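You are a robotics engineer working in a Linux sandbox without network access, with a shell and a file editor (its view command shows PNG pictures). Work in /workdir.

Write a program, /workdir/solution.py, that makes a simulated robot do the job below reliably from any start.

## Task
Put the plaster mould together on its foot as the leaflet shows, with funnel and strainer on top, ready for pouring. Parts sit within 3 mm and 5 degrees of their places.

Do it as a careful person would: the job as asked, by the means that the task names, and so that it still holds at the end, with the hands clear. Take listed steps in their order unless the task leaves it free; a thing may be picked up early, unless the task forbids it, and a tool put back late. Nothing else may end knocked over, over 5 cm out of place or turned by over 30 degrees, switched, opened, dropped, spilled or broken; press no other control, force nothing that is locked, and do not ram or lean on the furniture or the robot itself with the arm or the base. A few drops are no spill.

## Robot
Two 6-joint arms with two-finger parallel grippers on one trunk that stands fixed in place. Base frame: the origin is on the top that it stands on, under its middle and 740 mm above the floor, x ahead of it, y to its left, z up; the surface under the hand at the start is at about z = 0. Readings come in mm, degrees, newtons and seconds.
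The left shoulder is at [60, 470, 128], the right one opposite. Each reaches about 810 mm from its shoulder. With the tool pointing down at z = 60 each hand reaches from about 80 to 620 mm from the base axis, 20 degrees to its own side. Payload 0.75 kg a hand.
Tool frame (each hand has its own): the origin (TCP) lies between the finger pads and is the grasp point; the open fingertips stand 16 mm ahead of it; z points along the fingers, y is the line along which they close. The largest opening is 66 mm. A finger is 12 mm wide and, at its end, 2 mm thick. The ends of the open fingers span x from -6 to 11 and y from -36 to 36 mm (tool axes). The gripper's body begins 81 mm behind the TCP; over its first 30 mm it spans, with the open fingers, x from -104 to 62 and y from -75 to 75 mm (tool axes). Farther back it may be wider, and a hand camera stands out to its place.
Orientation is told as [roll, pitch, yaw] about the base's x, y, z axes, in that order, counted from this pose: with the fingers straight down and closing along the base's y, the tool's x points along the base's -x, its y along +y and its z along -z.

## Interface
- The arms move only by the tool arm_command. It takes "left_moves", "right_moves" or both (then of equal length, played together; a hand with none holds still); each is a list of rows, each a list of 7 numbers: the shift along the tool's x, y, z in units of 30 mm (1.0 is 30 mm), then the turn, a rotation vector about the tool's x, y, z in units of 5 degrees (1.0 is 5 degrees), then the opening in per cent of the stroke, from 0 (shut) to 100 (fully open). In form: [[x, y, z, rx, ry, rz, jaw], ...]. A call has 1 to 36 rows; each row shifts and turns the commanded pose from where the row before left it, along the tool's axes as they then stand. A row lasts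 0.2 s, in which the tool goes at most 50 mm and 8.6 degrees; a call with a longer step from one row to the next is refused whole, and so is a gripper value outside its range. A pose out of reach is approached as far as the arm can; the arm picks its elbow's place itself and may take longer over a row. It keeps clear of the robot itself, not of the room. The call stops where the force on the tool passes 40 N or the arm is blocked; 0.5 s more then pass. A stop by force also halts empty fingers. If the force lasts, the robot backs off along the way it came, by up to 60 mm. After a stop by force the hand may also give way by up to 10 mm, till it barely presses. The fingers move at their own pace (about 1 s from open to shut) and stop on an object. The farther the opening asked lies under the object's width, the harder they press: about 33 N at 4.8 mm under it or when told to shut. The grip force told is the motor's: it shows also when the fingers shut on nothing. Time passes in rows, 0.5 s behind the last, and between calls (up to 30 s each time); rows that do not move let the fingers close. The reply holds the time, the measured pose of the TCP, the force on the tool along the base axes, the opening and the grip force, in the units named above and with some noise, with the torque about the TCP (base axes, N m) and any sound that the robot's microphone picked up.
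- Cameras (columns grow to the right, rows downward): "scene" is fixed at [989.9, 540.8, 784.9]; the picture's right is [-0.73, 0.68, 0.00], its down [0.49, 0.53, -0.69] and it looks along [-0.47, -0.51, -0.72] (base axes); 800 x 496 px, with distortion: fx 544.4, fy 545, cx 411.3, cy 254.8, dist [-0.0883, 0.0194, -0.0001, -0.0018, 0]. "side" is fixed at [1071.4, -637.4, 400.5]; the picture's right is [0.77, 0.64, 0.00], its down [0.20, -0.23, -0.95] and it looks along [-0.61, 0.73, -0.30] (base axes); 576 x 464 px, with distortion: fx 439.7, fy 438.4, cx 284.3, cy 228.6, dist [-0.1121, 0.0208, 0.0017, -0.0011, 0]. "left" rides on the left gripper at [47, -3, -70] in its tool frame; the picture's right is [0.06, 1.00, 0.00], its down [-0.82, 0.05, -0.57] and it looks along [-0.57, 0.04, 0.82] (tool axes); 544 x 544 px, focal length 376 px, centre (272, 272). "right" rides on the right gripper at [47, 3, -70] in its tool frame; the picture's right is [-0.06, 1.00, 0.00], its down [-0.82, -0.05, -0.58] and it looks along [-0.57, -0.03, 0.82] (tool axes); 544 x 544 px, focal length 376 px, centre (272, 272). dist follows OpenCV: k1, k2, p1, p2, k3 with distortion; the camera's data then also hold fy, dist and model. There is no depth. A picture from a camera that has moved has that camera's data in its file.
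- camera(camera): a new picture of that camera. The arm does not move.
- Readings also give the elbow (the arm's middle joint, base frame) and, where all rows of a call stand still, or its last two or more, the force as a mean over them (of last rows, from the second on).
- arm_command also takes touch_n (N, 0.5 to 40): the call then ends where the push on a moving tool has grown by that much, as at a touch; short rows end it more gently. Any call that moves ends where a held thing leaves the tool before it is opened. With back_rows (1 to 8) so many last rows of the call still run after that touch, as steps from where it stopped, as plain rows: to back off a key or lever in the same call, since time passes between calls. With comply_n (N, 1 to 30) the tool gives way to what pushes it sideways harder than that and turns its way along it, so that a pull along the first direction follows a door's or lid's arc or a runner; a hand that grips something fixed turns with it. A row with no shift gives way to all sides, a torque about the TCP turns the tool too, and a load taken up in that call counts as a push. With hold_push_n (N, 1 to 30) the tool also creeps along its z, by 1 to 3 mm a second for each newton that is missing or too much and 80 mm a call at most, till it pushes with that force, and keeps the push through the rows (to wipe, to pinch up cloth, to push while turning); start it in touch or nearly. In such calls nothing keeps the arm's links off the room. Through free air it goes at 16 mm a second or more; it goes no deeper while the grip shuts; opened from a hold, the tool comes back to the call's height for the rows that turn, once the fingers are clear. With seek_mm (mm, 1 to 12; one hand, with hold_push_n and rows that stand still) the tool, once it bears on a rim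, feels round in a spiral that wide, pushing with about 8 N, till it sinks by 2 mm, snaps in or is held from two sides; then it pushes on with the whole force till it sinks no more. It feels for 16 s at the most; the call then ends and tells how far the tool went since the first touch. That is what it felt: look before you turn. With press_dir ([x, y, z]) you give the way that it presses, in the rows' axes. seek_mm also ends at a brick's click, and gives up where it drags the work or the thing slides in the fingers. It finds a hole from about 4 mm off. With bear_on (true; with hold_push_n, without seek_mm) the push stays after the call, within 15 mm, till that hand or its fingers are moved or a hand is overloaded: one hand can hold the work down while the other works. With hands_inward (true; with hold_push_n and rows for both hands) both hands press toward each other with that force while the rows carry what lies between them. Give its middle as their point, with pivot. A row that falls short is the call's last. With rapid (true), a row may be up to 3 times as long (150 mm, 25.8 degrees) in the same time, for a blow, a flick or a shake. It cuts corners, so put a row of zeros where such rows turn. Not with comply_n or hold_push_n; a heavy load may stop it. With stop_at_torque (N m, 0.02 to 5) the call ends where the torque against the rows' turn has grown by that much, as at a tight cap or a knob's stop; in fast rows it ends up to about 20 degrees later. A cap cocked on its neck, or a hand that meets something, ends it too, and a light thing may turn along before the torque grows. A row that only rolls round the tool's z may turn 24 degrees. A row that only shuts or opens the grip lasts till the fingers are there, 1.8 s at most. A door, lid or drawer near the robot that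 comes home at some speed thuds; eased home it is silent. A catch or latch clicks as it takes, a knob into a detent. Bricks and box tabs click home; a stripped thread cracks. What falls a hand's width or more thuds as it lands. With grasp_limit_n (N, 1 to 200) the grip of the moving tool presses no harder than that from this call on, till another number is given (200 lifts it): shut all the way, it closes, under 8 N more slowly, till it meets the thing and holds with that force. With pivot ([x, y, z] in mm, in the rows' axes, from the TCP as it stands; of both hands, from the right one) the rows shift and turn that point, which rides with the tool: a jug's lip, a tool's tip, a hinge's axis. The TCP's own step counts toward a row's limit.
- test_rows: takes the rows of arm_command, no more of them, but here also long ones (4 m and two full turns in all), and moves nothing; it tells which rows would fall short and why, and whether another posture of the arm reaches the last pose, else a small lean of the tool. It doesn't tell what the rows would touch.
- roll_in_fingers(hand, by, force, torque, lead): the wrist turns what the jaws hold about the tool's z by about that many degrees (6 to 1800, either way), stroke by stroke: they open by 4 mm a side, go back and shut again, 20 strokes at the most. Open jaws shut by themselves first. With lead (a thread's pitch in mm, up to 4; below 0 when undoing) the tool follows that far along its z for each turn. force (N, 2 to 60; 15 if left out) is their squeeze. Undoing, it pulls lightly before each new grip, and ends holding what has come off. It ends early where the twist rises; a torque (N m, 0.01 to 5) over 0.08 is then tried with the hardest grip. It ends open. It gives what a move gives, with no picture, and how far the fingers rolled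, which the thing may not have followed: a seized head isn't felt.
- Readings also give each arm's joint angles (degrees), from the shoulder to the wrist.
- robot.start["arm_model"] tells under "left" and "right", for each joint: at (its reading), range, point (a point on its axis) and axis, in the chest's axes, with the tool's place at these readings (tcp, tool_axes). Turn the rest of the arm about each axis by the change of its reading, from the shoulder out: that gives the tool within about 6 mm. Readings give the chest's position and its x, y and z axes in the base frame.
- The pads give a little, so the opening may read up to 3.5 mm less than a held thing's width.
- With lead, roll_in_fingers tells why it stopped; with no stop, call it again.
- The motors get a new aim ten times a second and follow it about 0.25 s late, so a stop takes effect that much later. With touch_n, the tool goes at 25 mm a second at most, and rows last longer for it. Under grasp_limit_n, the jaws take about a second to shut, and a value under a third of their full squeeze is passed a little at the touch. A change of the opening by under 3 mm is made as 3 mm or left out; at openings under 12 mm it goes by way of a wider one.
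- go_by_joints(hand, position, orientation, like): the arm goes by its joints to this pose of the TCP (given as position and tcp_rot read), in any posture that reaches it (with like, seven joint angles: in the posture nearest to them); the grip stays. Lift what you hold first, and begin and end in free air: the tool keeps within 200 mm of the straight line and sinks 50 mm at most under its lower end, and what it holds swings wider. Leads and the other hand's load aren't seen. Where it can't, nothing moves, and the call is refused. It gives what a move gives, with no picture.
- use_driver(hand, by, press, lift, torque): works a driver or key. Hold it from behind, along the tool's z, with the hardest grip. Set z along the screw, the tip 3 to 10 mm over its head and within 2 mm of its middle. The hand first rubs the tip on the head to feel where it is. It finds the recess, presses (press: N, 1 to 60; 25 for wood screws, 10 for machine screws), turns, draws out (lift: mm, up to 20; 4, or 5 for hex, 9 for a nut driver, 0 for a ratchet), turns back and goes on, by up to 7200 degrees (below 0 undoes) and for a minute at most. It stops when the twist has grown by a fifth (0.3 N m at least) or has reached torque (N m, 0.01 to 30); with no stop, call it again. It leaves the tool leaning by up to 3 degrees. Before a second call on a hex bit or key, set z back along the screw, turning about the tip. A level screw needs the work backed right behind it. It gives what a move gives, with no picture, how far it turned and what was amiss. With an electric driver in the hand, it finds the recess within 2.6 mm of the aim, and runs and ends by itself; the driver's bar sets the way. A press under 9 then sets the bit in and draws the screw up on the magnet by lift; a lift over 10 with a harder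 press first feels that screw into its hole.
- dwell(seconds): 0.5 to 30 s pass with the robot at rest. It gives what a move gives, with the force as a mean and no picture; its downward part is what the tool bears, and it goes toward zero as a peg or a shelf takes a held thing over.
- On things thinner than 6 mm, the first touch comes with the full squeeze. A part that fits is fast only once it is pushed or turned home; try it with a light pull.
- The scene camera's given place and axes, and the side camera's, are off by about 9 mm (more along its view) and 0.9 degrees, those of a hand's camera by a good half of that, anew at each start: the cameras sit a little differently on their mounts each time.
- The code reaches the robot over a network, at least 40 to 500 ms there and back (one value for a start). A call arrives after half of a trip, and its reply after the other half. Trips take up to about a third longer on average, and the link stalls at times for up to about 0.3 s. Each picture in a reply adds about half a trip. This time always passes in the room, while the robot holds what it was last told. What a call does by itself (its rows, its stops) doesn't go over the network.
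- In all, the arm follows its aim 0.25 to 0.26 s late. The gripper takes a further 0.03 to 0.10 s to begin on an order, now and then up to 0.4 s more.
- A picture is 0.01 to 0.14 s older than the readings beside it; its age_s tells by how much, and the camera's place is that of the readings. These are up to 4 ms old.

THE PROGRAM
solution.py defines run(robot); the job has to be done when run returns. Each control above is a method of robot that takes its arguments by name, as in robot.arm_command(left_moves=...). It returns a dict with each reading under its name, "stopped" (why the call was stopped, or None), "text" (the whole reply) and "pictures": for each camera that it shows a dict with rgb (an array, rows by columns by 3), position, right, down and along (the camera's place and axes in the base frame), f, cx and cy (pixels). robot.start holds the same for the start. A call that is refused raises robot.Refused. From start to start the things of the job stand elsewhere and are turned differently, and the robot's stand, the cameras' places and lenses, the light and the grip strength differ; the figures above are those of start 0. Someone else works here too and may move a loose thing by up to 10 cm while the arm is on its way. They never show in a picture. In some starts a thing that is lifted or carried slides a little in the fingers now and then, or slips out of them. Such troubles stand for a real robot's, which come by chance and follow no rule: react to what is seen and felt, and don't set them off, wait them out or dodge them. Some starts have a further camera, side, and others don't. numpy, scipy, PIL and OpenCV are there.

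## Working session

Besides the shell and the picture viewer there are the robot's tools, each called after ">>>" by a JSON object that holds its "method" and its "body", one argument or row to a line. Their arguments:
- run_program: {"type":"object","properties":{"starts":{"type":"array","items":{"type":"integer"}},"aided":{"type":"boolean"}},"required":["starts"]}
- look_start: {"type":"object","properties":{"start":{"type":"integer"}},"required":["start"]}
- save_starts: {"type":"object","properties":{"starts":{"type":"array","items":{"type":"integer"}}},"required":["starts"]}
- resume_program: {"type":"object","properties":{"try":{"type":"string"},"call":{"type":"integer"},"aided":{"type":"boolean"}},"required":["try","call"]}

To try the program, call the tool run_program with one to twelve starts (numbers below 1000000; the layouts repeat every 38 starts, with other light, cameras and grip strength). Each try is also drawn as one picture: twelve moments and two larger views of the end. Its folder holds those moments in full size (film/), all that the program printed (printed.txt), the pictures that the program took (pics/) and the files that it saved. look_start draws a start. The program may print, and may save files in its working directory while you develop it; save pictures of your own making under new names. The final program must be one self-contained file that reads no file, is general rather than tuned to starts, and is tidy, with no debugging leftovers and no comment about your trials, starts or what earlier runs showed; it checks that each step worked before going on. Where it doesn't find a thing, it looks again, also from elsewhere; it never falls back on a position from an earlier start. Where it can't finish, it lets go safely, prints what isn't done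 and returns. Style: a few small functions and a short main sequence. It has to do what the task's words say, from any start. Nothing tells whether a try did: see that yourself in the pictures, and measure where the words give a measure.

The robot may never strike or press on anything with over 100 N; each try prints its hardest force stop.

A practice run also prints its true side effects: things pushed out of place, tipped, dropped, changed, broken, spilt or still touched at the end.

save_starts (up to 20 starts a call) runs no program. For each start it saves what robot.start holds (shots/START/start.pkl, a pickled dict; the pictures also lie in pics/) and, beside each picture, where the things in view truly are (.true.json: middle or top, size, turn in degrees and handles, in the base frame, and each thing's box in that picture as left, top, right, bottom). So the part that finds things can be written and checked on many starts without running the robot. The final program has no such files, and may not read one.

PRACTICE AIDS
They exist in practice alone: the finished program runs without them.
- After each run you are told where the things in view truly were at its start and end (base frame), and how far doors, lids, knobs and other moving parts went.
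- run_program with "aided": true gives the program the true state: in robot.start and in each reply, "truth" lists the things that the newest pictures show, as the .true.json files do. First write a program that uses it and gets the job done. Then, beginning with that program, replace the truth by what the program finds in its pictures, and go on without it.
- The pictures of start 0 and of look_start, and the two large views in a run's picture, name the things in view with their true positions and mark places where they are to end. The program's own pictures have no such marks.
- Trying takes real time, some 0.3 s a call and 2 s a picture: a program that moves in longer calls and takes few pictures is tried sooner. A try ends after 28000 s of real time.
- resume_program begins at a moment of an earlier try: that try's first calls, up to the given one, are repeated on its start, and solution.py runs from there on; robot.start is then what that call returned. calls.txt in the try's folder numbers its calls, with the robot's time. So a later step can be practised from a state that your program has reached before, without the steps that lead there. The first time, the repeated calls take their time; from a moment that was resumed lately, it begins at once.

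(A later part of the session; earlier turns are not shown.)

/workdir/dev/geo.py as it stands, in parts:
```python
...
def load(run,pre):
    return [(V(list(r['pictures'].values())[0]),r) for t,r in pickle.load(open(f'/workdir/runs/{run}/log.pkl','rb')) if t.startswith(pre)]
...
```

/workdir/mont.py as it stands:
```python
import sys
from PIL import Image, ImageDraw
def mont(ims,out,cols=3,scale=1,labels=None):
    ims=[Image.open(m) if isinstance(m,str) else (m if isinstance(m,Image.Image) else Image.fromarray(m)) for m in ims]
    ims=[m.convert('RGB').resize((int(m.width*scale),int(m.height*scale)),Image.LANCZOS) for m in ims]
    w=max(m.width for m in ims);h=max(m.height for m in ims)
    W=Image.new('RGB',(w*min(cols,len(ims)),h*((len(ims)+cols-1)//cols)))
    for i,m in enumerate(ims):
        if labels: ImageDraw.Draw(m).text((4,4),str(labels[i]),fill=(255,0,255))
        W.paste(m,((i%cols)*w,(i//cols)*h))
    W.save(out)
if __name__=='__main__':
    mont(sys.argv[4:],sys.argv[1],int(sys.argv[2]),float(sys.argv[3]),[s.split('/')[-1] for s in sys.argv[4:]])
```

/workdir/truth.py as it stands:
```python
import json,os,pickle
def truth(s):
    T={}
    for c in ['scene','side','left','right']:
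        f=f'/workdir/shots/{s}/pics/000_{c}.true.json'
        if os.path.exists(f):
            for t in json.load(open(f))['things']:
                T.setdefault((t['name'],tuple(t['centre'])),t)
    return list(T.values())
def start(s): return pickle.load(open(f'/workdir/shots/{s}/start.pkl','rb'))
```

```bash
cd /workdir && cat src/35_find.py; cat dev/dbg.py dev/drop.py; cat mk.sh b.sh show.sh sum.sh
```

```text
# ---------------------------------------------------------------- finding parts on the table

WORK_AREA = np.array([[200, -660], [720, 660]])
BOARD_TOP = 10
LEAFLET_HALF_WIDTH, LEAFLET_HEIGHT, LEAFLET_LEAN = 210, 265, 0.51
LEAFLET_GUESSES = np.array([shift(x, y) @ turn("z", yaw) for x in range(220, 321, 4) for y in range(-180, 181, 6)
                            for yaw in (-3, 0, 3)])
TIPS = [turn("y", angle) for angle in (-40, -20, 0, 20, 40)] + [turn("x", angle) for angle in (-20, 20)]


def loose(shape, reach=12, leaning=False):
    """How far a resting part may lie off a guess. Flat parts may always lean on the edge of a board."""
    lean = 10 if leaning or shape in (HOOP, STRAINER) else 3
    return doubt(reach, reach, reach, lean, lean, 8)


def grown(mask, pixels):
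    return cv2.dilate(mask.astype(np.uint8), cv2.getStructuringElement(cv2.MORPH_ELLIPSE, (2 * pixels + 1,) * 2)) > 0


def closed(mask, pixels):
    return ~grown(~grown(mask, pixels), pixels)


def on_card(y, z):
    """Points of the leaflet, which leans back from its lower edge, in its own frame."""
    return np.stack(np.broadcast_arrays(-LEAFLET_LEAN * np.asarray(z), y, z), -1).reshape(-1, 3)


def leaflet_votes(view):
    """For each guess at the leaflet's pose, how well its outline parts pale card from wood."""
    signs, votes = np.pad(view.masks["pale"] * 1.0 - view.wood, 1), 0
    for side in (-1, 1):
        edge, half = on_card(np.linspace(-200, 200, 30), 0), LEAFLET_HALF_WIDTH - 6 * side
        outline = np.vstack([edge - (6 * side, 0, 0), on_card([[-half], [half]], np.linspace(15, 120, 12))])
        points = outline @ LEAFLET_GUESSES[:, :3, :3].transpose(0, 2, 1) + LEAFLET_GUESSES[:, None, :3, 3]
        columns, rows = np.clip(view.project(points) + 1.5, 0, view.size + 1).astype(int).T
        votes += side * signs[rows, columns].sum(0)
    return votes


def enlarged(view, coarse):
    return cv2.resize(coarse.astype(np.uint8), view.size, interpolation=cv2.INTER_NEAREST) > 0


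def mark_colours(view):
    """Marks the pixels that are clear of the fingers, those of them that are paler, bluer or redder
    than the wood, and the wood."""
    view.grid = np.stack(np.meshgrid(*(np.arange(4, size, 8) for size in view.size)), -1)
    ground = view.ground(view.grid, 20)
    covered = grown(hidden(ground.reshape(-1, 3), view.pivot, grippers_in(view)).reshape(ground.shape[:2]), 1)
    view.free = enlarged(view, ~covered)
    view.in_area = enlarged(view, ((ground[..., :2] > WORK_AREA[0]) & (ground[..., :2] < WORK_AREA[1])).all(-1))
    log = np.log(cv2.GaussianBlur(view.smooth, (0, 0), 1) + 5)
    sample = view.free & view.in_area & enlarged(view, ground[..., 0] > 300)
    blue, red = (tint - np.median(tint[sample]) for tint in (log[..., 2] - log[..., 0], log[..., 0] - log[..., 1]))
    masks = {"pale": (blue > 0.135) & (blue < 0.62), "blue": blue > 0.62, "red": red > 0.27}
    view.masks = {colour: mask & view.free for colour, mask in masks.items()}
    view.wood = view.free & ~grown(masks["pale"] | masks["blue"] | masks["red"], 2)
    view.purple = cv2.GaussianBlur(log @ (0.4, -1, 0.53), (0, 0), 2)


def mark_work_area(view, leaflet):
    """Narrows the marks to the work area beside the leaflet, and tells the table's wood from a board's."""
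    eye, rays = apply(inv(leaflet), view.pivot), view.rays(view.grid) @ leaflet[:3, :3]
    normal = np.array([1, 0, LEAFLET_LEAN])
    hits = eye - rays * (eye @ normal / np.minimum(rays @ normal, -1e-3))[..., None]
    view.free &= view.in_area & enlarged(view, (abs(hits[..., 1]) > LEAFLET_HALF_WIDTH + 24) | (hits[..., 2] < -8))
    view.masks = {colour: mask & view.free for colour, mask in view.masks.items()}
    wood = view.wood & view.free
    view.table = wood & (view.purple < np.percentile(view.purple[wood], 25) + 0.045)
    view.board = wood & ~view.table


def silhouette(view, thing):
    pixels = view.project(apply(thing.pose, thing.shape.skin))
    mask = np.zeros(view.rgb.shape[:2], bool)
    mask[tuple(np.round(pixels[view.shows(pixels, 0)]).astype(int).T[::-1])] = True
    return closed(mask, 3)


def in_plain_view(view, thing, share=0.9):
    pixels = view.project(apply(thing.pose, thing.shape.skin))
    return view.shows(pixels).all() and view.free[tuple(pixels.astype(int).T[::-1])].mean() > share


def resting_things(shape, floor=5, tips=(np.eye(4),)):
    """The ways in which a shape may rest. The score of each tells how likely it is."""
    for rank, rest in enumerate(shape.rests):
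        for pose in (shape.grounded(tip @ rest) for tip in tips):
            for yaw in range(0, (shape.spin or 1) if abs(pose[2, 2]) > 0.99 else 360, 18):
                thing = Thing(shape, shift(z=floor) @ turn("z", yaw) @ pose, loose(shape, leaning=len(tips) > 1))
                thing.score = 1 - 0.1 * rank
                yield thing


def explain(view, maps, seed, blob, guesses, known):
    """Which of the guesses, once fitted, best explains a blob of colour round a pixel, and how well."""
    rough = []
    for thing in map(copy.copy, guesses):
        thing.pose = shift(*(view.ground(seed, thing.pivot[2]) - thing.pivot)) @ thing.pose
        edges = visible_edges(view, thing, known, every=2)
        if len(edges) > 30:
            reach = int(45 * view.focus[0] / norm(thing.pivot - view.pivot))
            _, best, _, place = cv2.minMaxLoc(edge_shifts(view, maps, [thing], [edges], reach))
            middle = view.ground(view.project(thing.pivot) + place - reach, thing.pivot[2])
            thing.pose = shift(*(middle - thing.pivot)) @ thing.pose
            rough.append((best * overlap(view, thing, blob), thing.score, thing))
    fitted = [(likely * track(view, [thing], thing, 6, known, tries=2) * overlap(view, thing, blob), thing)
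              for _, likely, thing in sorted(rough, key=lambda guess: -guess[0])[:8 + len(rough) // 40]]
    return max([(0.0, None), *fitted], key=lambda result: result[0])


def overlap(view, thing, blob):
    """How well a thing and a blob of its colour cover each other."""
    shown, mask = silhouette(view, thing) & view.free, view.masks[thing.shape.colour]
    covered = grown(shown, 2)[blob & mask].mean() if (blob & mask).any() else 1
    return np.sqrt(grown(mask, 2)[shown].mean() * covered) if shown.any() else 0.0


def find_parts(view, guesses, known, share=0.9):
    """The parts like the guesses that are in plain view beside the known things."""
    found = []
    for colour, mask in view.masks.items():
        wanted = [guess for guess in guesses if guess.shape.colour == colour]
        near = grown(mask, 4) | ~view.free
        maps = [cv2.GaussianBlur(layer * near - 0.5 * ~near, (0, 0), 1.5) for layer in edge_maps(view)]
        left = closed(mask, 50 if colour == "red" else 3)
        for thing in known:
            left &= ~grown(closed(silhouette(view, thing), 50), 6)
        for _ in range(8 if wanted else 0):
            _, depth, _, seed = cv2.minMaxLoc(cv2.distanceTransform(left.astype(np.uint8), cv2.DIST_L2, 3))
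            if depth < 9:
                break
            blob = cv2.connectedComponents(left.astype(np.uint8))[1]
            blob = blob == blob[seed[::-1]]
            seed = np.clip(np.mean(np.nonzero(blob), 1)[::-1], np.subtract(seed, 30), np.add(seed, 30))
            merit, best = explain(view, maps, seed, blob, wanted, [*known, *found]) if mask[blob].any() else (0, None)
            if merit > 0.45 and in_plain_view(view, best, share):
                found.append(best)
                blob = grown(closed(silhouette(view, best), 50), 8)
            left &= ~blob
    return found


def find_leaning(view, shape, leaflet, known):
    """The parts of a shape that lean on something. Coloured ones also show against the leaflet."""
    if shape.colour != "pale":
        mark_colours(view)
        mark_work_area(view, shift(-80) @ leaflet)
    return find_parts(view, list(resting_things(shape, 5, TIPS)), known, 0.55)


def find_perched(view, shape, place, known):
    """The part of a shape, if any, that lies on the known things at about some place. Only such
    edges count as those things do not explain."""
    blank = np.zeros_like(view.free)
    explained = blank.copy()
    for thing in known:
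        pixels = view.project(apply(thing.pose, visible_edges(view, thing, known)[:, :3]))
        explained[tuple(np.round(pixels).astype(int).T[::-1])] = True
    maps = [cv2.GaussianBlur(layer * ~grown(explained, 3), (0, 0), 1.5) for layer in edge_maps(view)]
    seed = view.project(place + UP * shape.middle[2])
    merit, best = explain(view, maps, seed, blank, resting_things(shape, place[2] + 5, TIPS), known)
    if merit < 0.55 or not in_plain_view(view, best, 0.7):
        return []
    return [best] if edge_shifts(view, maps, [best], [visible_edges(view, best, known)], 0).max() > 0.15 else []


def places_in(view, mask, spacing, outline):
    """The places of a grid on the table round which all points of the outline show in the mask."""
    places = np.mgrid[340:661:spacing, -560:561:spacing, 0:1].reshape(3, -1).T
    pixels = view.project(places[:, None] + outline)
    seen = view.shows(pixels).all(1)
    columns, rows = np.moveaxis(pixels[seen].astype(int), -1, 0)
    return {tuple(place) for place in places[seen][mask[rows, columns].mean(1) > 0.995]}


def bare_spots(view):
    """The places where the picture shows a hand's breadth of bare table."""
    return places_in(view, view.table, 20, np.vstack([ring(radius, 0, 180)[:, :3] for radius in (12, 30, 47)]))


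def board_spots(view, old):
    """The places that a board covers, by the picture and the old ones that it does not show bare."""
    top = [(0, 0, BOARD_TOP)]
    return old - places_in(view, view.table, 10, top) | places_in(view, ~closed(~view.board, 6), 10, top)




# ================= development hooks (not part of the final program)
import pickle, time, traceback, os
np.set_printoptions(suppress=True, precision=1, linewidth=220)
DBG = dict(n=0, truth=[], bench=None, log=[])
_SH={'mould foot':(FOOT,(0,0,15),0),'mould wall':(WALL,(12.6,25.2,45),60),'mould hoop':(HOOP,(0,0,9),0),'pouring collar':(COLLAR,(0,0,15.25),0),'slip funnel':(FUNNEL,(0,0,32),0),'slip strainer':(STRAINER,(26,0,10.5),0)}
def _now(): return max(h.reading['time'] for h in DBG['bench'].hands) if DBG['bench'] else 0
_F=open('dbg.txt','w')
def _say(*a): print('%5.0f'%_now(), *a, file=_F, flush=True)
def _p(T): return '%s yaw %.1f tilt %.1f'%(T[:3,3], bearing(T[:,0]), tilt_of(T))
def _shot(view, things, tag):
    k=1.5; im=cv2.resize(view.rgb,None,fx=k,fy=k,interpolation=cv2.INTER_CUBIC)
    for t in things:
        for q in view.project(apply(t.pose,visible_edges(view,t,DBG['bench'].things)[:,:3]))*k+0.25:
            cv2.circle(im,tuple(np.round(q*16).astype(int).tolist()),12,(0,255,0),-1,cv2.LINE_AA,4)
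    cv2.imwrite('d%03d_%s.jpg'%(view.number,tag),im[...,::-1],[1,88])
def _hook(name, after=None, before=None, owner=None):
    old = getattr(owner,name) if owner else globals()[name]
    def new(*a, **k):
        if before: before(*a, **k)
        r = old(*a, **k)
        if after: after(r, *a, **k)
        return r
    setattr(owner,name,new) if owner else globals().__setitem__(name,new)
class _Spy:
    def __init__(s, robot): s._r=robot; s.start=robot.start; s.Refused=robot.Refused; s.calls=0
    def __getattr__(s, name):
        def call(**k):
            r=getattr(s._r,name)(**k); s.calls+=1; DBG['calls']=s.calls
            if 'truth' in r: DBG['truth']=r['truth']
            if r.get('stopped'): _say('STOPPED',name,r['stopped'])
            for l in r.get('text','').split('\n'):
                if 'sound' in l or 'heard' in l: _say('SOUND',l)
            if name=='camera': DBG['pic']=r['pictures'][k['camera']]
            return r
        return call
def _view(v,hand):
    DBG['n']+=1; v.number=DBG['n']
    DBG['log'].append(dict(n=v.number,call=DBG['calls'],side=hand.side,pose=v.pose,posture=hand.posture,error=hand.error,mount=hand.mount,doubt=v.doubt,truth=DBG['truth'],meta={k:x for k,x in DBG['pic'].items() if k!='rgb'},
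        blockers=[(b.shape.width,b.shape.margin,b.pose) for b in v.blockers],things=[(t.shape.name,t.pose,t in DBG['bench'].built,t is hand.load,t is hand.other.load) for t in DBG['bench'].things]))
def _truth(thing):
    c=[t for t in DBG['truth'] if t['name'] in _SH and _SH[t['name']][0] is thing.shape]
    if not c: return ''
    sh,mid,y=_SH[c[0]['name']]; p=apply(thing.pose@turn('z',-y),mid); t=min(c,key=lambda t:norm(t['centre']-p))
    f=[t for t in DBG['truth'] if t['name']=='mould foot']; b=DBG['bench'].built
    o=np.subtract(f[0]['centre'],b[0].pivot) if f and b else 0
    return 'est-true %s yaw %.1f truetilt %s'%(p+o-t['centre'], wrap(bearing(thing.pose[:,0])-y-t['yaw'],sh.spin) if sh.spin else 0, t['tilt'])
_hook('__init__',lambda r,b,robot: DBG.update(bench=b),owner=Bench)
_hook('view',_view,owner=Hand)
_hook('survey_view',lambda v,b,h:(_shot(h.last_view,b.things,'survey'),_say('survey',h.last_view.number,h.side,h.error,[t.shape.name for t in b.things])))
_hook('survey',lambda r,b,*a,**k:DBG['n']>DBG['n0'] and [_say('   ',t.shape.name,_p(t.pose),'%.2f'%t.score,_truth(t)) for t in b.things if t not in b.built[1:]],lambda *a,**k:DBG.update(n0=DBG['n']))
def _sight(r,b,v,t,reach,*a,**k):
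    _shot(v,[t],'sight'); _say(' sight',v.number,t.shape.name,'%.2f'%t.score,'moved',step_between(DBG['was'],t.pose,t.pivot),_truth(t))
_hook('sight',_sight,lambda b,v,t,*a,**k: DBG.update(was=t.pose))
def _locate(v,b,h,reach,*a,**k):
    if reach>8: _shot(v,b.built,'locate'); _say(' locate',v.number,h.side,h.error,[round(t.score,2) for t in b.built])
_hook('locate',_locate)
_hook('shove',lambda r,b,t,ro:_say('SHOVE from',t.pivot,bearing(t.pose[:3,2]),step_between(ro.path[0],ro.path[-1],t.pivot)))
_hook('plan',lambda r,b,t,*a,**k:_say('PLAN none',t.shape.name,_p(t.pose)) if not r.hand else _say('PLAN',t.shape.name,r.kind,r.hand.side,'cost %.2f'%r.cost,'grip','az %.0f'%bearing(r.grip.pose[:3,3]),'lean %.0f'%(180-tilt_of(r.grip.pose)),'goal',_p(r.path[-1]),'call',DBG.get('calls')))
_hook('measure',lambda r,b,u:[(_shot(h.last_view,b.built+u,'both'),_say('   both',[round(t.score,2) for t in b.built+u],h.load.seen,_truth(h.load))) for h in b.hands if h.load])
_hook('set_opening',lambda r,h,o:_say(' jaw',h.side,'%.0f'%o,'->',h.width),owner=Hand)
_hook('watch',lambda r,b,h,*a,**k:_say('   at',(inv(b.built[0].pose)@h.load.pose)[:3,3],'yaw %.1f tilt %.1f'%(bearing(h.load.pose[:,0]),tilt_of(h.load.pose)),'w',h.width,'trim',h.trim+h.sag))
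_hook('misplaced',lambda r,b,*a,**k:[_shot(h.last_view,b.built,'measure') for h in b.hands]+[_say('  built',t.shape.name,_p(inv(b.built[0].pose)@t.pose),'%.2f'%t.score,t.seen,_truth(t),'WRONG'*(t in r)) for t in b.built[1:]])
_hook('__init__',lambda r,e,*a:_say('TROUBLE',*a,'call',DBG.get('calls')),owner=Trouble)
def _follow(r,h,path,**k):
    q=np.array(h.reading[h.side+'_joint angles']); e=h.pose[:3,3]-h.links(path[-1])[1][:3,3]
    DBG['moves'].append(dict(call=DBG['calls'],side=h.side,path=path,q0=DBG['q0'],got=h.joints(h.pose),q=q,aim=h.aim,read=h.read_pose,trim=h.trim,sag=h.sag,error=h.error,F=h.reading[h.side+'_contact_force'],load=h.load and h.load.shape.name))
    if DBG.get('verbose'): _say('      mv',DBG['calls'],h.side[0],len(path),'dq',path[-1]-DBG['q0'],'miss q',h.joints(h.pose)-path[-1],'xyz',e,'q',path[-1])
DBG['moves']=[]; DBG['verbose']=0
_hook('follow',lambda r,h,p,*a,**k:_follow(r,h,p),lambda h,*a,**k: DBG.update(q0=h.joints(h.pose)),owner=Hand)
_hook('recover',None,lambda b,t: isinstance(t,Trouble) or _say('TROUBLE Error',''.join(traceback.format_exception(t))))
_run=run
def run(robot):
    t0=time.process_time()
    try: _run(_Spy(robot))
    except Exception: _say(traceback.format_exc()); print(traceback.format_exc()[-400:])
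    pickle.dump(DBG['log'],open('log.pkl','wb')); pickle.dump(DBG['moves'],open('moves.pkl','wb')); _say('END cpu %.0f'%(time.process_time()-t0),'views',DBG['n'])


# ================= fault injection
INJ=dict(at=None,todo=None)
def _arm(r,b,h,thing,grip):
    if INJ['todo'] is None:
        INJ['rng']=np.random.default_rng(int(abs(sum(b.robot.start['left_position'])*100+b.robot.start['pictures']['left']['rgb'].sum())))
        INJ['todo']=['wall']+[str(x) for x in INJ['rng'].choice(INJ_SHAPES,INJ_COUNT-1,replace=False)]; _say('INJECT plan',INJ['todo'])
    INJ['at']=None
    if thing.shape.name in INJ['todo'] and INJ['rng'].random()<{'wall':0.45,'funnel':0.7}.get(thing.shape.name,1): INJ['at']=_now()+INJ['rng'].uniform(*INJ_TIME)
_hook('take',_arm)
_send=Hand.send
def _faulty(self,aims):
    if self.load and INJ['at'] is not None and not self.other.load and self.opening==0:
        k=max(1,int((INJ['at']-_now())/0.2))
        if k<len(aims) and k<34:
            INJ['at']=None; INJ['todo'].remove(self.load.shape.name); aims=aims[:k+2]
            steps=inv(np.array([self.aim,*aims[:-1]]))@aims
            rows=[[*(s[:3,3]/30).tolist(),*(rotation_vector(s)/5).tolist(),0.0 if i<k-1 else min(100.0,100*(self.width+14)/66)] for i,s in enumerate(steps)]
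            self.reading=self.robot.arm_command(**{self.side+'_moves':rows}); self.aim=self.read_pose
            self.load.pose=self.pose@inv(self.grasp); _say('INJECT drop',self.load.shape.name,_p(self.load.pose))
            raise Trouble('injected: the held thing left the tool')
    return _send(self,aims)
Hand.send=_faulty
INJ_SHAPES,INJ_COUNT,INJ_TIME=['hoop','collar','funnel','strainer'],2,(4,18)
#!/bin/bash
cd /workdir; cat src/[1-9]*.py dev/dbg.py "$@" > solution.py; python -c "import ast;ast.parse(open('solution.py').read())"
#!/bin/bash
cat "$@" > /workdir/solution.py
#!/bin/bash
# show.sh run [from to] : compact debug log
awk -v a=${2:-0} -v b=${3:-99999} '$1+0>=a && $1+0<=b' runs/$1/dbg.txt | grep -v "${4:-XXXX}" | sed 's/  */ /g; s/\[ /[/g' | cut -c1-150 | awk '{k=$0; sub(/^ *[0-9]+ /,"",k); if(k!=p) print; p=k}'
#!/bin/bash
# sum.sh RUNPREFIX : troubles and end state per start
for d in runs/$1_start*; do echo "== $d $(tail -1 $d/dbg.txt | sed 's/  */ /g') | $(tail -1 $d/printed.txt | cut -c1-80)"; grep "TROUBLE\|SOUND\|Error" $d/dbg.txt | sed 's/  */ /g; s/TROUBLE //' | cut -c1-110 | head -${2:-8}; done
```

```bash
cd /workdir && ./show.sh 032_start216 300 420 " at \|jaw" | head -120; grep -n "^1[3-5][0-9]" runs/032_start216/calls.txt | head -40
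```

```text
 302 sight 31 wall 0.89 moved [-0.1 0. 0.1 -0.1 -0. -0.1] est-true [1.8 -1.7 0.7] yaw -34.6 truetilt 89
 304 sight 32 wall 0.88 moved [0.1 -0.9 -0.2 -0. -0. 0.1] est-true [1.8 -1.6 0.5] yaw -37.2 truetilt 89
 310 sight 33 wall 0.82 moved [1.1 -0.2 3.9 -1.4 -0. -0.2] est-true [0.3 -1.8 0.6] yaw 11.9 truetilt 60
 310 PLAN wall table left cost 1.77 grip az 4 lean 31 goal [360. -9.6 0. ] yaw 90.0 tilt 0.0 call 113
 339 sight 34 wall 0.82 moved [0.9 -1. -0.3 -0.2 -0.4 -0. ] est-true [0.7 -0.3 0.2] yaw -1.0 truetilt 2
 351 PLAN wall seat left cost 0.18 grip az 15 lean 6 goal [472.6 83.3 20. ] yaw 120.0 tilt 0.0 call 124
 353 sight 35 wall 0.80 moved [0.6 -0.6 3.3 -0.1 0.2 0.2] est-true [0.7 -0.7 0. ] yaw -0.5 truetilt 0
 355 sight 36 wall 0.77 moved [0.2 0.1 -0.1 0. 0.1 -0.1] est-true [0.9 -0.6 -0.1] yaw -0.6 truetilt 0
 359 sight 37 wall 0.79 moved [-0.1 -0.1 -0.2 0.1 -0.2 -0. ] est-true [0.8 -0.7 -0.3] yaw -0.6 truetilt 0
 364 sight 38 wall 0.84 moved [0.4 -0.7 1.8 -0.6 -0.1 -0.7] est-true [1. -0.1 -0.3] yaw -1.1 truetilt 0
 364 PLAN wall seat left cost 0.00 grip az 15 lean 6 goal [472.6 83.3 20. ] yaw 120.0 tilt 0.0 call 134
 364 STOPPED arm_command stopped in row 7 (left hand): the held thing left the tool; the commanded pose is now the measured one
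 367 TROUBLE stopped in row 7 (left hand): the held thing left the tool call 135
 384 survey 39 left [-0.7 -0.3 0.1 1.2 -2.4 -2.3 -2.2 -5.9 -1. ] ['foot', 'strainer', 'hoop', 'collar', 'wall', 'wall', 'funnel']
 389 survey 40 left [-0.7 -0.3 0.1 1.2 -2.4 -2.3 -2.3 -5.6 -0.9] ['foot', 'strainer', 'hoop', 'collar', 'wall', 'wall', 'funnel']
 396 survey 41 left [-0.7 -0.2 0.1 1.3 -2.4 -2.4 -2.8 -5.5 -0.8] ['foot', 'strainer', 'hoop', 'collar', 'wall', 'wall', 'funnel']
 404 survey 42 left [-0.7 -0.2 0.1 1.3 -2.4 -2.4 -2.8 -5.5 -0.8] ['foot', 'strainer', 'collar', 'wall', 'wall', 'funnel', 'hoop']
 404 foot [472.8 83. 0. ] yaw 0.0 tilt 0.0 0.68 est-true [0. 0. -0.1] yaw 0.0 truetilt 0
 404 strainer [305.9 454.4 5.1] yaw -87.0 tilt 10.1 0.82 est-true [2.3 2.3 -1. ] yaw -1.0 truetilt 10
 404 collar [514.8 440.9 10.7] yaw -0.0 tilt 0.0 0.85 est-true [2. -2.1 0.9] yaw 0.0 truetilt 0
 404 wall [549.6 -288.9 9.6] yaw -33.4 tilt 0.1 0.69 est-true [2.3 4.1 -0.5] yaw 0.6 truetilt 0
 404 wall [409.8 -278.4 10.6] yaw 110.7 tilt 0.1 0.85 est-true [1.5 1.3 0.5] yaw 0.7 truetilt 0
 404 funnel [463.6 316.6 76.7] yaw 180.0 tilt 178.8 0.76 est-true [1.2 -0.9 2.6] yaw 0.0 truetilt 180
 404 hoop [594. 337. 11.5] yaw 99.5 tilt 0.4 0.83 est-true [1.1 -1. 1.4] yaw -0.5 truetilt 0
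 404 PLAN wall table right cost 2.42 grip az -5 lean 12 goal [352.3 -48.6 0. ] yaw 75.0 tilt 0.0 call 149
 418 sight 43 wall 0.81 moved [1.9 1.3 1.4 -0.4 -0.1 -0.1] est-true [3.4 2.6 1.9] yaw 0.6 truetilt 0
130:130 358.6 s arm_command
131:131 358.9 s camera
132:132 361.7 s arm_command
133:133 363.5 s arm_command
134:134 363.8 s camera
135:135 366.7 s arm_command
136:136 368.8 s arm_command
137:137 371.2 s arm_command
138:138 373.6 s arm_command
139:139 375.8 s arm_command
140:140 378.1 s arm_command
141:141 380.5 s arm_command
142:142 383.6 s arm_command
143:143 383.9 s camera
144:144 389.4 s arm_command
145:145 389.7 s camera
146:146 396.5 s arm_command
147:147 396.8 s camera
148:148 403.6 s arm_command
149:149 403.9 s camera
150:150 416.7 s arm_command
151:151 418.2 s arm_command
152:152 418.5 s camera
153:153 420.4 s arm_command
154:154 421.8 s arm_command
155:155 423.2 s arm_command
156:156 423.5 s camera
157:157 425.6 s arm_command
158:158 425.8 s camera
159:159 428.7 s arm_command
```

```bash
cd /workdir && ./show.sh 032_start216 418 9999 " at \|jaw" | head -90; cat runs/032_start216/printed.txt | head -12 | cut -c1-300
```

```text
 418 sight 43 wall 0.81 moved [1.9 1.3 1.4 -0.4 -0.1 -0.1] est-true [3.4 2.6 1.9] yaw 0.6 truetilt 0
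 423 sight 44 wall 0.80 moved [0.3 0.1 -0.1 -0. 0. -0. ] est-true [3.7 2.7 1.9] yaw 0.6 truetilt 0
 426 sight 45 wall 0.82 moved [0.4 0.2 0. -0. 0. -0.1] est-true [4.1 2.9 1.9] yaw 0.5 truetilt 0
 430 sight 46 wall 0.83 moved [0.4 0.6 0.6 -0.2 -0.3 0.2] est-true [3.7 3.4 1.3] yaw 1.0 truetilt 0
 430 PLAN wall table right cost 2.26 grip az -5 lean 12 goal [352.3 -48.6 0. ] yaw 75.0 tilt 0.0 call 161
 435 sight 47 wall 0.81 moved [0.2 -0.3 -0.3 -0.3 0.1 0.1] est-true [3.3 2.5 2.4] yaw 0.9 truetilt 0
 448 PLAN wall seat left cost 0.44 grip az 2 lean 12 goal [472.6 83.3 20. ] yaw 120.0 tilt 0.0 call 169
 469 sight 48 wall 0.75 moved [-3.9 -1.9 -0.2 0.2 0.2 -0.6] est-true [-1. 1.4 -0.6] yaw -0.8 truetilt 0
 474 sight 49 wall 0.77 moved [0. -0.1 -0.1 -0. 0. -0. ] est-true [-1. 1.3 -0.7] yaw -0.8 truetilt 0
 476 sight 50 wall 0.78 moved [0.1 -0.3 0.1 -0. -0. -0. ] est-true [-0.9 1. -0.7] yaw -0.9 truetilt 0
 481 sight 51 wall 0.82 moved [-1.4 -1. 3.1 -3.1 -1.2 4.3] est-true [-1.4 0.7 -1.2] yaw -0.8 truetilt 3
 481 PLAN wall seat left cost 0.30 grip az 2 lean 12 goal [472.6 83.3 20. ] yaw 120.0 tilt 0.0 call 183
 499 locate 52 right [-0.6 -0.4 0.3 3.2 -2.5 3.3 -1.8 -10.4 -0.1] [0.77]
 499 sight 53 wall 0.81 moved [-1.2 0.8 -3.5 -0.1 -1. 1.2] est-true [-0.8 -1.2 0.5] yaw 0.2 truetilt 1
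 503 sight 54 wall 0.82 moved [1.4 -1. 3.3 -0.3 -0.3 0.2] est-true [-0.5 -0.2 -0.3] yaw 0.2 truetilt 0
 505 sight 55 wall 0.82 moved [0.5 -0. -0.1 0.1 -0.1 -0.1] est-true [-0.5 -0.4 -0.2] yaw -0.0 truetilt 0
 508 sight 56 wall 0.82 moved [-0.4 0. 0.3 0.1 -0.1 -0. ] est-true [-0.1 -0.8 0.2] yaw 0.9 truetilt 0
 511 sight 57 wall 0.82 moved [0.1 0.1 0.1 0. 0. -0. ] est-true [0.1 -0.8 -0. ] yaw 0.9 truetilt 0
 514 sight 58 wall 0.81 moved [0.2 0.4 -0.1 0.1 0. 0. ] est-true [-0.4 -0.2 0.1] yaw 0.6 truetilt 0
 520 built wall [-0.6 1. 20. ] yaw 119.9 tilt 0.0 0.80 685 est-true [-0.1 -0.5 -0.1] yaw -0.1 truetilt 0 
 534 survey 61 left [-0.4 -0.4 0.5 1.1 -2.8 -2.4 -5.2 -5.7 -0.7] ['foot', 'wall', 'wall', 'funnel', 'hoop', 'strainer', 'collar']
 550 survey 62 right [-0.5 -0.3 0.1 3.3 -2.4 3.4 -1.2 -11.9 -1.2] ['foot', 'wall', 'funnel', 'hoop', 'strainer', 'collar', 'wall']
 572 survey 63 left [-0.4 -0.5 0.6 1.2 -2.8 -2.4 -5. -5.9 -1.1] ['foot', 'wall', 'funnel', 'wall', 'strainer', 'collar', 'hoop']
 580 survey 64 right [-0.5 -0.4 0.2 3.3 -2.4 3.4 -0.9 -11.8 -1.5] ['foot', 'wall', 'funnel', 'strainer', 'collar', 'hoop', 'wall']
 580 foot [472.8 83. 0. ] yaw 0.0 tilt 0.0 0.79 est-true [0. 0. -0.1] yaw 0.0 truetilt 0
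 580 funnel [460.8 318.3 74.7] yaw 180.0 tilt 179.9 0.79 est-true [-2. 0.3 0.6] yaw 0.0 truetilt 180
 580 strainer [302.3 453. 3.5] yaw -86.0 tilt 9.9 0.83 est-true [-0.9 0.9 -2.4] yaw -0.0 truetilt 10
 580 collar [511.4 443.2 10.8] yaw -0.0 tilt 0.0 0.84 est-true [-1.4 0.3 0.9] yaw 0.0 truetilt 0
 580 hoop [591.1 337.8 10.7] yaw 99.9 tilt 0.4 0.85 est-true [-1.7 -0.1 0.6] yaw -0.1 truetilt 0
 580 wall [547.8 -291.8 8.8] yaw -33.8 tilt 0.1 0.63 est-true [0.3 1. -1.3] yaw 0.2 truetilt 0
 580 PLAN wall table right cost 2.16 grip az -8 lean 12 goal [345.2 45.6 0. ] yaw -60.0 tilt 0.0 call 215
 602 sight 65 wall 0.83 moved [2.5 0.9 1.5 0.2 0.4 0.3] est-true [2.8 1.9 0.2] yaw 0.5 truetilt 0
 606 sight 66 wall 0.81 moved [0.2 -0.1 -0.1 -0.1 0. -0. ] est-true [3. 1.9 0.2] yaw 0.4 truetilt 0
 609 sight 67 wall 0.84 moved [0.3 -0.3 0.2 -0. 0. -0. ] est-true [3.3 1.6 0.3] yaw 0.4 truetilt 0
 614 sight 68 wall 0.90 moved [0.7 -1.3 1.1 0.6 1.1 -0.2] est-true [3. 1.4 0.4] yaw 0.7 truetilt 2
 614 PLAN wall table right cost 2.32 grip az -8 lean 12 goal [345.2 45.6 0. ] yaw -60.0 tilt 0.0 call 227
 634 sight 69 wall 0.85 moved [1.3 2.4 0.3 2.7 -0.6 0.7] est-true [0.8 -1.2 -2.6] yaw 0.8 truetilt 5
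 646 TROUBLE Error Traceback (most recent call last):
 673 survey 70 left [-0.4 -0.5 0.7 1.1 -2.6 -2.4 -4.8 -6. -1.3] ['foot', 'wall', 'wall', 'funnel', 'collar', 'strainer', 'hoop']
 673 TROUBLE Error Traceback (most recent call last):
 686 survey 71 left [-0.4 -0.6 0.7 1.1 -2.6 -2.4 -4.7 -6.1 -1.5] ['foot', 'wall', 'wall', 'funnel', 'strainer', 'hoop', 'collar']
 686 TROUBLE Error Traceback (most recent call last):
 698 survey 72 left [-0.4 -0.6 0.8 1.1 -2.5 -2.4 -4.6 -6.1 -1.6] ['foot', 'wall', 'wall', 'funnel', 'strainer', 'hoop', 'collar']
 698 TROUBLE Error Traceback (most recent call last):
 710 survey 73 left [-0.5 -0.6 0.8 1.1 -2.5 -2.4 -4.6 -6.2 -1.7] ['foot', 'wall', 'wall', 'funnel', 'strainer', 'collar', 'hoop']
 710 TROUBLE Error Traceback (most recent call last):
 721 survey 74 left [-0.5 -0.6 0.9 1.1 -2.5 -2.4 -4.5 -6.2 -1.8] ['foot', 'wall', 'wall', 'funnel', 'strainer', 'collar', 'hoop']
 721 TROUBLE Error Traceback (most recent call last):
 733 survey 75 left [-0.5 -0.6 0.9 1.1 -2.5 -2.4 -4.5 -6.3 -1.9] ['foot', 'wall', 'wall', 'funnel', 'hoop', 'strainer', 'collar']
 733 TROUBLE Error Traceback (most recent call last):
 745 survey 76 left [-0.5 -0.6 0.9 1.1 -2.5 -2.4 -4.5 -6.3 -2. ] ['foot', 'wall', 'wall', 'funnel', 'strainer', 'hoop', 'collar']
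 745 TROUBLE Error Traceback (most recent call last):
 757 survey 77 left [-0.4 -0.6 0.9 1.1 -2.5 -2.4 -4.5 -6.3 -2.1] ['foot', 'wall', 'wall', 'funnel', 'collar', 'hoop', 'strainer']
 757 TROUBLE Error Traceback (most recent call last):
 770 survey 78 left [-0.4 -0.6 0.9 1.1 -2.5 -2.4 -4.5 -6.3 -2.1] ['foot', 'wall', 'wall', 'strainer', 'hoop', 'funnel', 'collar']
 770 TROUBLE Error Traceback (most recent call last):
 781 survey 79 left [-0.4 -0.6 0.9 1.1 -2.5 -2.4 -4.5 -6.4 -2.2] ['foot', 'wall', 'wall', 'funnel', 'collar', 'strainer', 'hoop']
 781 TROUBLE Error Traceback (most recent call last):
 793 survey 80 left [-0.4 -0.6 0.9 1.1 -2.5 -2.4 -4.5 -6.4 -2.2] ['foot', 'wall', 'wall', 'funnel', 'collar', 'hoop', 'strainer']
 793 TROUBLE Error Traceback (most recent call last):
 806 survey 81 left [-0.4 -0.6 0.9 1.1 -2.5 -2.4 -4.5 -6.4 -2.2] ['foot', 'wall', 'wall', 'funnel', 'strainer', 'hoop', 'collar']
 806 TROUBLE Error Traceback (most recent call last):
 818 survey 82 left [-0.4 -0.6 0.9 1.1 -2.5 -2.4 -4.5 -6.4 -2.2] ['foot', 'wall', 'wall', 'funnel', 'strainer', 'hoop', 'collar']
 818 TROUBLE Error Traceback (most recent call last):
 830 survey 83 left [-0.4 -0.6 0.9 1.1 -2.5 -2.4 -4.5 -6.4 -2.2] ['foot', 'wall', 'wall', 'funnel', 'collar', 'strainer', 'hoop']
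 830 TROUBLE Error Traceback (most recent call last):
 843 survey 84 left [-0.4 -0.6 1. 1.1 -2.5 -2.4 -4.5 -6.4 -2.3] ['foot', 'wall', 'wall', 'collar', 'hoop', 'funnel', 'strainer']
 843 TROUBLE Error Traceback (most recent call last):
 856 survey 85 left [-0.4 -0.6 1. 1.1 -2.5 -2.4 -4.5 -6.4 -2.3] ['foot', 'wall', 'wall', 'funnel', 'strainer', 'collar', 'hoop']
 856 TROUBLE Error Traceback (most recent call last):
 867 survey 86 left [-0.4 -0.6 1. 1.1 -2.5 -2.4 -4.5 -6.4 -2.3] ['foot', 'wall', 'wall', 'funnel', 'strainer', 'hoop', 'collar']
 867 TROUBLE Error Traceback (most recent call last):
 880 survey 87 left [-0.4 -0.6 1. 1.1 -2.5 -2.4 -4.5 -6.4 -2.3] ['foot', 'wall', 'wall', 'funnel', 'hoop', 'strainer', 'collar']
 880 TROUBLE Error Traceback (most recent call last):
 891 survey 88 left [-0.4 -0.6 1. 1.1 -2.6 -2.4 -4.5 -6.4 -2.4] ['foot', 'wall', 'wall', 'collar', 'funnel', 'hoop', 'strainer']
 891 TROUBLE Error Traceback (most recent call last):
 903 survey 89 left [-0.4 -0.6 1. 1.1 -2.6 -2.4 -4.6 -6.4 -2.4] ['foot', 'wall', 'wall', 'collar', 'funnel', 'hoop', 'strainer']
 903 TROUBLE Error Traceback (most recent call last):
 915 survey 90 left [-0.4 -0.6 1. 1.1 -2.6 -2.4 -4.6 -6.4 -2.4] ['foot', 'wall', 'wall', 'funnel', 'hoop', 'collar', 'strainer']
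 915 TROUBLE Error Traceback (most recent call last):
 927 survey 91 left [-0.4 -0.6 1. 1.1 -2.6 -2.4 -4.6 -6.4 -2.4] ['foot', 'wall', 'wall', 'funnel', 'collar', 'hoop', 'strainer']
 927 TROUBLE Error Traceback (most recent call last):
 937 survey 92 left [-0.4 -0.6 1. 1.1 -2.6 -2.4 -4.6 -6.4 -2.4] ['foot', 'wall', 'wall', 'funnel', 'hoop', 'collar', 'strainer']
 937 TROUBLE Error Traceback (most recent call last):
 949 survey 93 left [-0.4 -0.6 1. 1.2 -2.6 -2.4 -4.6 -6.4 -2.4] ['foot', 'wall', 'wall', 'funnel', 'hoop', 'strainer', 'collar']
 949 TROUBLE Error Traceback (most recent call last):
 960 survey 94 left [-0.4 -0.6 1. 1.1 -2.6 -2.4 -4.6 -6.4 -2.4] ['foot', 'wall', 'wall', 'funnel', 'hoop', 'strainer', 'collar']
 960 TROUBLE Error Traceback (most recent call last):
 972 survey 95 left [-0.4 -0.6 1. 1.2 -2.6 -2.4 -4.6 -6.4 -2.4] ['foot', 'wall', 'wall', 'collar', 'funnel', 'strainer', 'hoop']
 982 END cpu 232 views 95
Trouble: injected: the held thing left the tool
Trouble: stopped in row 23 (left hand): the held thing left the tool
Trouble: stopped in row 7 (left hand): the held thing left the tool
Trouble: row 1 steps farther than a row can; nothing moved
Trouble: row 1 steps farther than a row can; nothing moved
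Trouble: row 1 steps farther than a row can; nothing moved
Trouble: row 1 steps farther than a row can; nothing moved
Trouble: row 1 steps farther than a row can; nothing moved
Trouble: row 1 steps farther than a row can; nothing moved
Trouble: row 1 steps farther than a row can; nothing moved
Trouble: row 1 steps farther than a row can; nothing moved
Trouble: row 1 steps farther than a row can; nothing moved
```

```bash
cd /workdir && grep -n -A40 "646 TROUBLE" runs/032_start216/dbg.txt | cut -c1-160 | head -90 | grep -v "\^\^\|~~"; sed -n 228,250p runs/032_start216/calls.txt; python - <<'E'
import pickle,numpy as np
np.set_printoptions(suppress=True,precision=1,linewidth=200)
m=pickle.load(open('runs/032_start216/moves.pkl','rb'))
for x in m:
    if 226<=x['call']<=242:
        print(x['call'],x['side'],len(x['path']),'q',x['q'],'goal',x['path'][-1],'aim',x['aim'][:3,3],'read',x['read'][:3,3],'F',x['F'],'trim',x['trim'],'sag',x['sag'])
E
```

```text
168:  646 TROUBLE Error Traceback (most recent call last):
169-  File "solution.py", line 1777, in persevere
170-    return [thing.shape.name for thing in assemble(bench)]
172-  File "solution.py", line 1764, in assemble
173-    install(bench, steps_left(bench)[0])
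175-  File "solution.py", line 1674, in install
176-    set_down(bench, hand, route.path)
178-  File "solution.py", line 1500, in set_down
179-    let_go(hand)
181-  File "solution.py", line 1486, in let_go
182-    hand.slide(hand.pose @ shift(z=-STAND_OFF), pace=8)
184-  File "solution.py", line 804, in slide
185-    self.follow(self.joints(spread(self.pose, goal, count)), free)
187-  File "solution.py", line 1822, in new
188-    r = old(*a, **k)
189-  File "solution.py", line 782, in follow
190-    self.send(self.links(np.array(aims), AS_READ)[1])
192-  File "solution.py", line 1901, in _faulty
193-    return _send(self,aims)
194-  File "solution.py", line 768, in send
195-    self.reading = self.robot.arm_command(**{self.side + "_moves": rows[first:first + 36]})
197-  File "solution.py", line 1830, in call
198-    r=getattr(s._r,name)(**k); s.calls+=1; DBG['calls']=s.calls
204-Refused: row 1 steps farther than a row can; nothing moved
205-
206-  649  jaw left 66 -> 66.0
207-  651  jaw right 44 -> 44.2
208-  654  jaw right 58 -> 58.3
228 622.4 s arm_command
229 630.4 s arm_command
230 634.0 s arm_command
231 634.2 s camera
232 636.4 s arm_command
233 638.1 s arm_command
234 640.0 s arm_command
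235 643.6 s arm_command
236 646.5 s arm_command
237 648.9 s arm_command
238 651.1 s arm_command
239 653.5 s arm_command
240 661.8 s arm_command
241 669.8 s arm_command
242 672.7 s arm_command
243 673.0 s camera
244 681.6 s arm_command
245 684.1 s arm_command
246 685.5 s arm_command
247 685.8 s camera
248 694.2 s arm_command
249 696.5 s arm_command
250 697.9 s arm_command
226 right 5 q [ 15.9  33.9   0.   62.6   5.   78.2 133.7] goal [ 15.9  33.5  62.1   5.   78.4 134.2] aim [ 571.9 -306.4  140.6] read [ 568.5 -307.5  112. ] F [2.0, 0.9, -8.2] trim [-0.1 -0.6  0.   0.1 -0.2  0.1] sag [ 0.4 -0.1 -1.  -0.7  0.9  0.1]
230 right 86 q [  62.1   42.8    0.    45.1  -11.2   83.4 -151.7] goal [  62.3   43.7   46.1  -10.8   83.3 -151.4] aim [359.9  24.3 120.8] read [364.  22. 125.] F [-2.1, -5.3, 7.7] trim [-0.1 -0.2  0.4  0.2 -0.3  0.2] sag [ 0.4 -0.1 -1.  -0.7  0.9  0.1]
232 right 5 q [  62.    44.5    0.    42.4  -12.3   85.3 -149.9] goal [  62.6   46.5   43.3  -11.6   85.9 -150.7] aim [356.4  23.4  97.7] read [369.3  21.5 122.7] F [3.2, 1.5, 21.1] trim [ 0.2  0.4  0.3  0.3  0.2 -0.3] sag [ 0.4 -0.  -0.4 -0.4  0.6  0.4]
233 right 5 q [  62.    44.6    0.    42.2  -12.3   86.1 -150.1] goal [  62.6   46.5   43.3  -11.6   85.9 -150.7] aim [350.8  21.6  88.1] read [368.5  19.2 122.5] F [-3.5, -13.7, 21.5] trim [ 0.5  0.8  0.7  0.6  0.1 -0.6] sag [ 0.4 -0.  -0.4 -0.4  0.6  0.4]
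234 right 5 q [  62.    44.4    0.    42.6  -12.3   85.7 -150.3] goal [  62.6   46.5   43.3  -11.6   85.9 -150.7] aim [347.6  23.1  81.9] read [368.6  19.5 122.4] F [-4.9, -15.3, 25.1] trim [ 0.5  1.2  1.   0.8  0.2 -0.8] sag [ 0.4 -0.  -0.4 -0.4  0.6  0.4]
235 right 14 q [  61.9   43.9    0.    43.7  -12.    84.4 -150.8] goal [  62.6   46.5   44.8  -11.6   84.4 -150.5] aim [346.   21.9  68.3] read [368.8  20.6 122.1] F [-9.1, -22.8, 28.5] trim [ 0.5  1.2  1.   0.8  0.2 -0.8] sag [ 0.4 -0.  -0.4 -0.4  0.6  0.4]
242 left 83 q [  21.   -20.4    0.   101.7  -14.1   65.4 -161.9] goal [-21.2 -21.1 101.8  14.   65.5 161.8] aim [411.1 380.6 317.7] read [409.2 383.4 313.8] F [-1.6, 0.3, -0.9] trim [-0.1 -0.3  0.  -0.   0.1  0. ] sag [-0.7  0.9 -0.9  1.5  0.6 -0.6]
```

```bash
cd /workdir && python mont.py v/m.png 4 0.45 runs/032_start216/d039_survey.jpg runs/032_start216/d040_survey.jpg runs/032_start216/d041_survey.jpg runs/032_start216/d042_survey.jpg; cat dev/lib.py | head -70; cat dev/t45.py
```

```text
import sys,glob,pickle,time
sys.path.insert(0,'/workdir')
from truth import truth,start
from mont import mont
for f in sorted(glob.glob('/workdir/src/[1-9]*.py')): exec(compile(open(f).read(),f,'exec'))
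SH={'mould foot':(FOOT,(0,0,15),0),'mould wall':(WALL,(12.6,25.2,45),60),'mould hoop':(HOOP,(0,0,9),0),'pouring collar':(COLLAR,(0,0,15.25),0),'slip funnel':(FUNNEL,(0,0,32),0),'slip strainer':(STRAINER,(26,0,10.5),0)}
def tthing(t):
    sh,c,y=SH[t['name']]
    R=turn('z',t['yaw'])@turn('x',180 if t['tilt']>170 else 0)
    return Thing(sh,shift(*t['centre'])@R@shift(*-np.array(c))@turn('z',y))
def tthings(tr,flat=True): return [tthing(t) for t in tr if t['name'] in SH and (not flat or t['tilt'] in(0,180))]
def overlay(view,things,size=None,crop=True,col=(0,255,0)):
    U=[view.project(apply(t.pose,visible_edges(view,t,things)[:,:3])) for t in things];uv=np.vstack(U)
    if size and crop and len(uv): c=(uv.min(0)+uv.max(0))/2;k=size/((uv.max(0)-uv.min(0)).max()+24);S=(size,size)
    else: k=(size or view.size[0])/view.size[0];c=(view.size-1)/2;S=tuple((view.size*k).astype(int).tolist())
    o=np.array(S)/2-k*c
    im=cv2.warpAffine(view.rgb,np.array([[k,0,o[0]],[0,k,o[1]]]),S,flags=cv2.INTER_CUBIC)
    for q in uv*k+o: cv2.circle(im,tuple(np.round(q*16).astype(int).tolist()),11,col,-1,cv2.LINE_AA,4)
    return im
def readpose(r,side): return shift(*r[side+'_position'])@make_pose(Rotation.from_euler('xyz',r[side+'_tcp_rot'],degrees=True).as_matrix()@np.diag([-1.,1,-1]),(0,0,0))
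np.set_printoptions(suppress=True,linewidth=200,precision=2)
def load_log(run):
    return pickle.load(open(f'/workdir/runs/{run}/log.pkl','rb'))
def log_view(run,e):
    f=[None]+sorted([x for x in glob.glob(f'/workdir/runs/{run}/pics/*.png') if '/000_' not in x],key=lambda x:int(x.split('/')[-1].split('_')[0]))
    v=View(dict(e['meta'],rgb=cv2.imread(f[e['n']])[...,::-1])); v.pose=e['pose'];v.doubt=e.get('doubt');v.number=e['n']
    v.blockers=[Thing(Gripper(w,m),p) for w,m,p in e['blockers']]; return v
SHAPES={s.name:s for s in (FOOT,WALL,HOOP,COLLAR,FUNNEL,STRAINER)}
def survey_views():
    for s,rgb,pose,focus,centre,bl in pickle.load(open('/workdir/dev/survey_views.pkl','rb')):
        v=View(dict(rgb=rgb,f=focus[0],cx=centre[0]+.5,cy=centre[1]+.5,right=pose[:3,0],down=pose[:3,1],along=pose[:3,2],position=pose[:3,3]));v.blockers=[Thing(Gripper(w,m),p) for w,m,p in bl];yield s,v
def bench_at(run,n):
    """A Bench as it stood at view n of a run."""
    L=[e for e in load_log(run) if e['n']<=n]; e=L[-1]; M=[m for m in pickle.load(open(f'/workdir/runs/{run}/moves.pkl','rb')) if m['call']<=e['call']]
    class Rb: pass
    rb=Rb(); rb.start=start(int(run.split('start')[1])%38); b=Bench(rb)
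    b.things=[Thing(SHAPES[t[0]],t[1]) for t in e['things']]
    b.built=sorted([t for t,x in zip(b.things,e['things']) if x[2]],key=lambda t:round(t.pose[2,3]/5)); b.middle=b.foot.pose[1,3]
    for t in b.built[1:]: t.step=min([s for s in STEPS if s.shape is t.shape],key=lambda s:min(norm(p-t.pose) for p in places(b,s)))
    b.spots={(x,y,0) for x in range(340,661,20) for y in range(-560,561,20) if abs(y-b.middle)<130}
    for h in b.hands:
        x=[x for x in L if x['side']==h.side][-1]; m=[m for m in M if m['side']==h.side][-1]; h.error,h.mount=x['error'],x['mount']; p=m['read']
        h.reading=dict(h.reading);h.reading[h.side+'_position']=p[:3,3];h.reading[h.side+'_tcp_rot']=Rotation.from_matrix(p[:3,:3]*[-1,1,-1]).as_euler('xyz',degrees=True)
        for t,y in zip(b.things,e['things']):
            if y[3 if h.side==e['side'] else 4]:
                h.load=t; h.grasp=inv(t.pose)@h.pose; h.grip=min(GRIPS[t.shape],key=lambda g:norm((g.held-h.grasp)*[30,30,30,1])); h.reading[h.side+'_width']=h.grip.width
    return b
def say(r): return 'none' if not r.hand else '%s %s %.2f az %.0f lean %.0f goal %s'%(r.kind,r.hand.side,r.cost,bearing(r.grip.pose[:3,3]),180-tilt_of(r.grip.pose),r.path[-1][:3,3].round())
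from lib import *
run,shape=sys.argv[1],SHAPES[sys.argv[2]]; ims=[]
L=load_log(run)
for n in map(int,sys.argv[3:]):
    b=bench_at(run,n); e=L[n-1]; v=log_view(run,e); t0=time.time()
    l=[t for x in L for t in x['truth'] if 'leaflet' in t['name']][0]
    placed=v.shows(v.project(b.foot.pivot),60) and track(v,b.built,v,45,b.things)
    mark_colours(v); mark_work_area(v,shift(*l['centre'][:2])@turn('z',l['yaw']-90)@shift(96.5))
    known=[t for t in b.things if t.shape is not shape or t in b.built]
    step=[s for s in STEPS if s.shape is shape][0]
    r=(find_leaning(v,shape,shift(*l['centre'][:2])@turn('z',l['yaw']-90)@shift(96.5),known) or find_perched(v,shape,places(b,step)[0][:3,3],known) or [None])[0]
    print(n,'placed %.2f'%placed,r and (r.pivot.round(),round(tilt_of(r.pose)),round(r.score,2)),[(t['centre'],t['tilt']) for t in e['truth'] if t['name'] in SH and SH[t['name']][0] is shape][:3],'%.0fs'%(time.time()-t0),flush=True)
    if r: b.things.append(r); b.votes=-norm(LEAFLET_GUESSES[:,:2,3]-(l['centre'][0]+96.5,l['centre'][1]),axis=1)-abs(LEAFLET_GUESSES[:,1,0]); print('   ',say(plan(b,r,paths_to(b,step))))
    ims.append(overlay(v,[r] if r else b.built[:1],400,False))
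cv2.imwrite('/workdir/v/m.png',np.hstack(ims[:4])[...,::-1])
```

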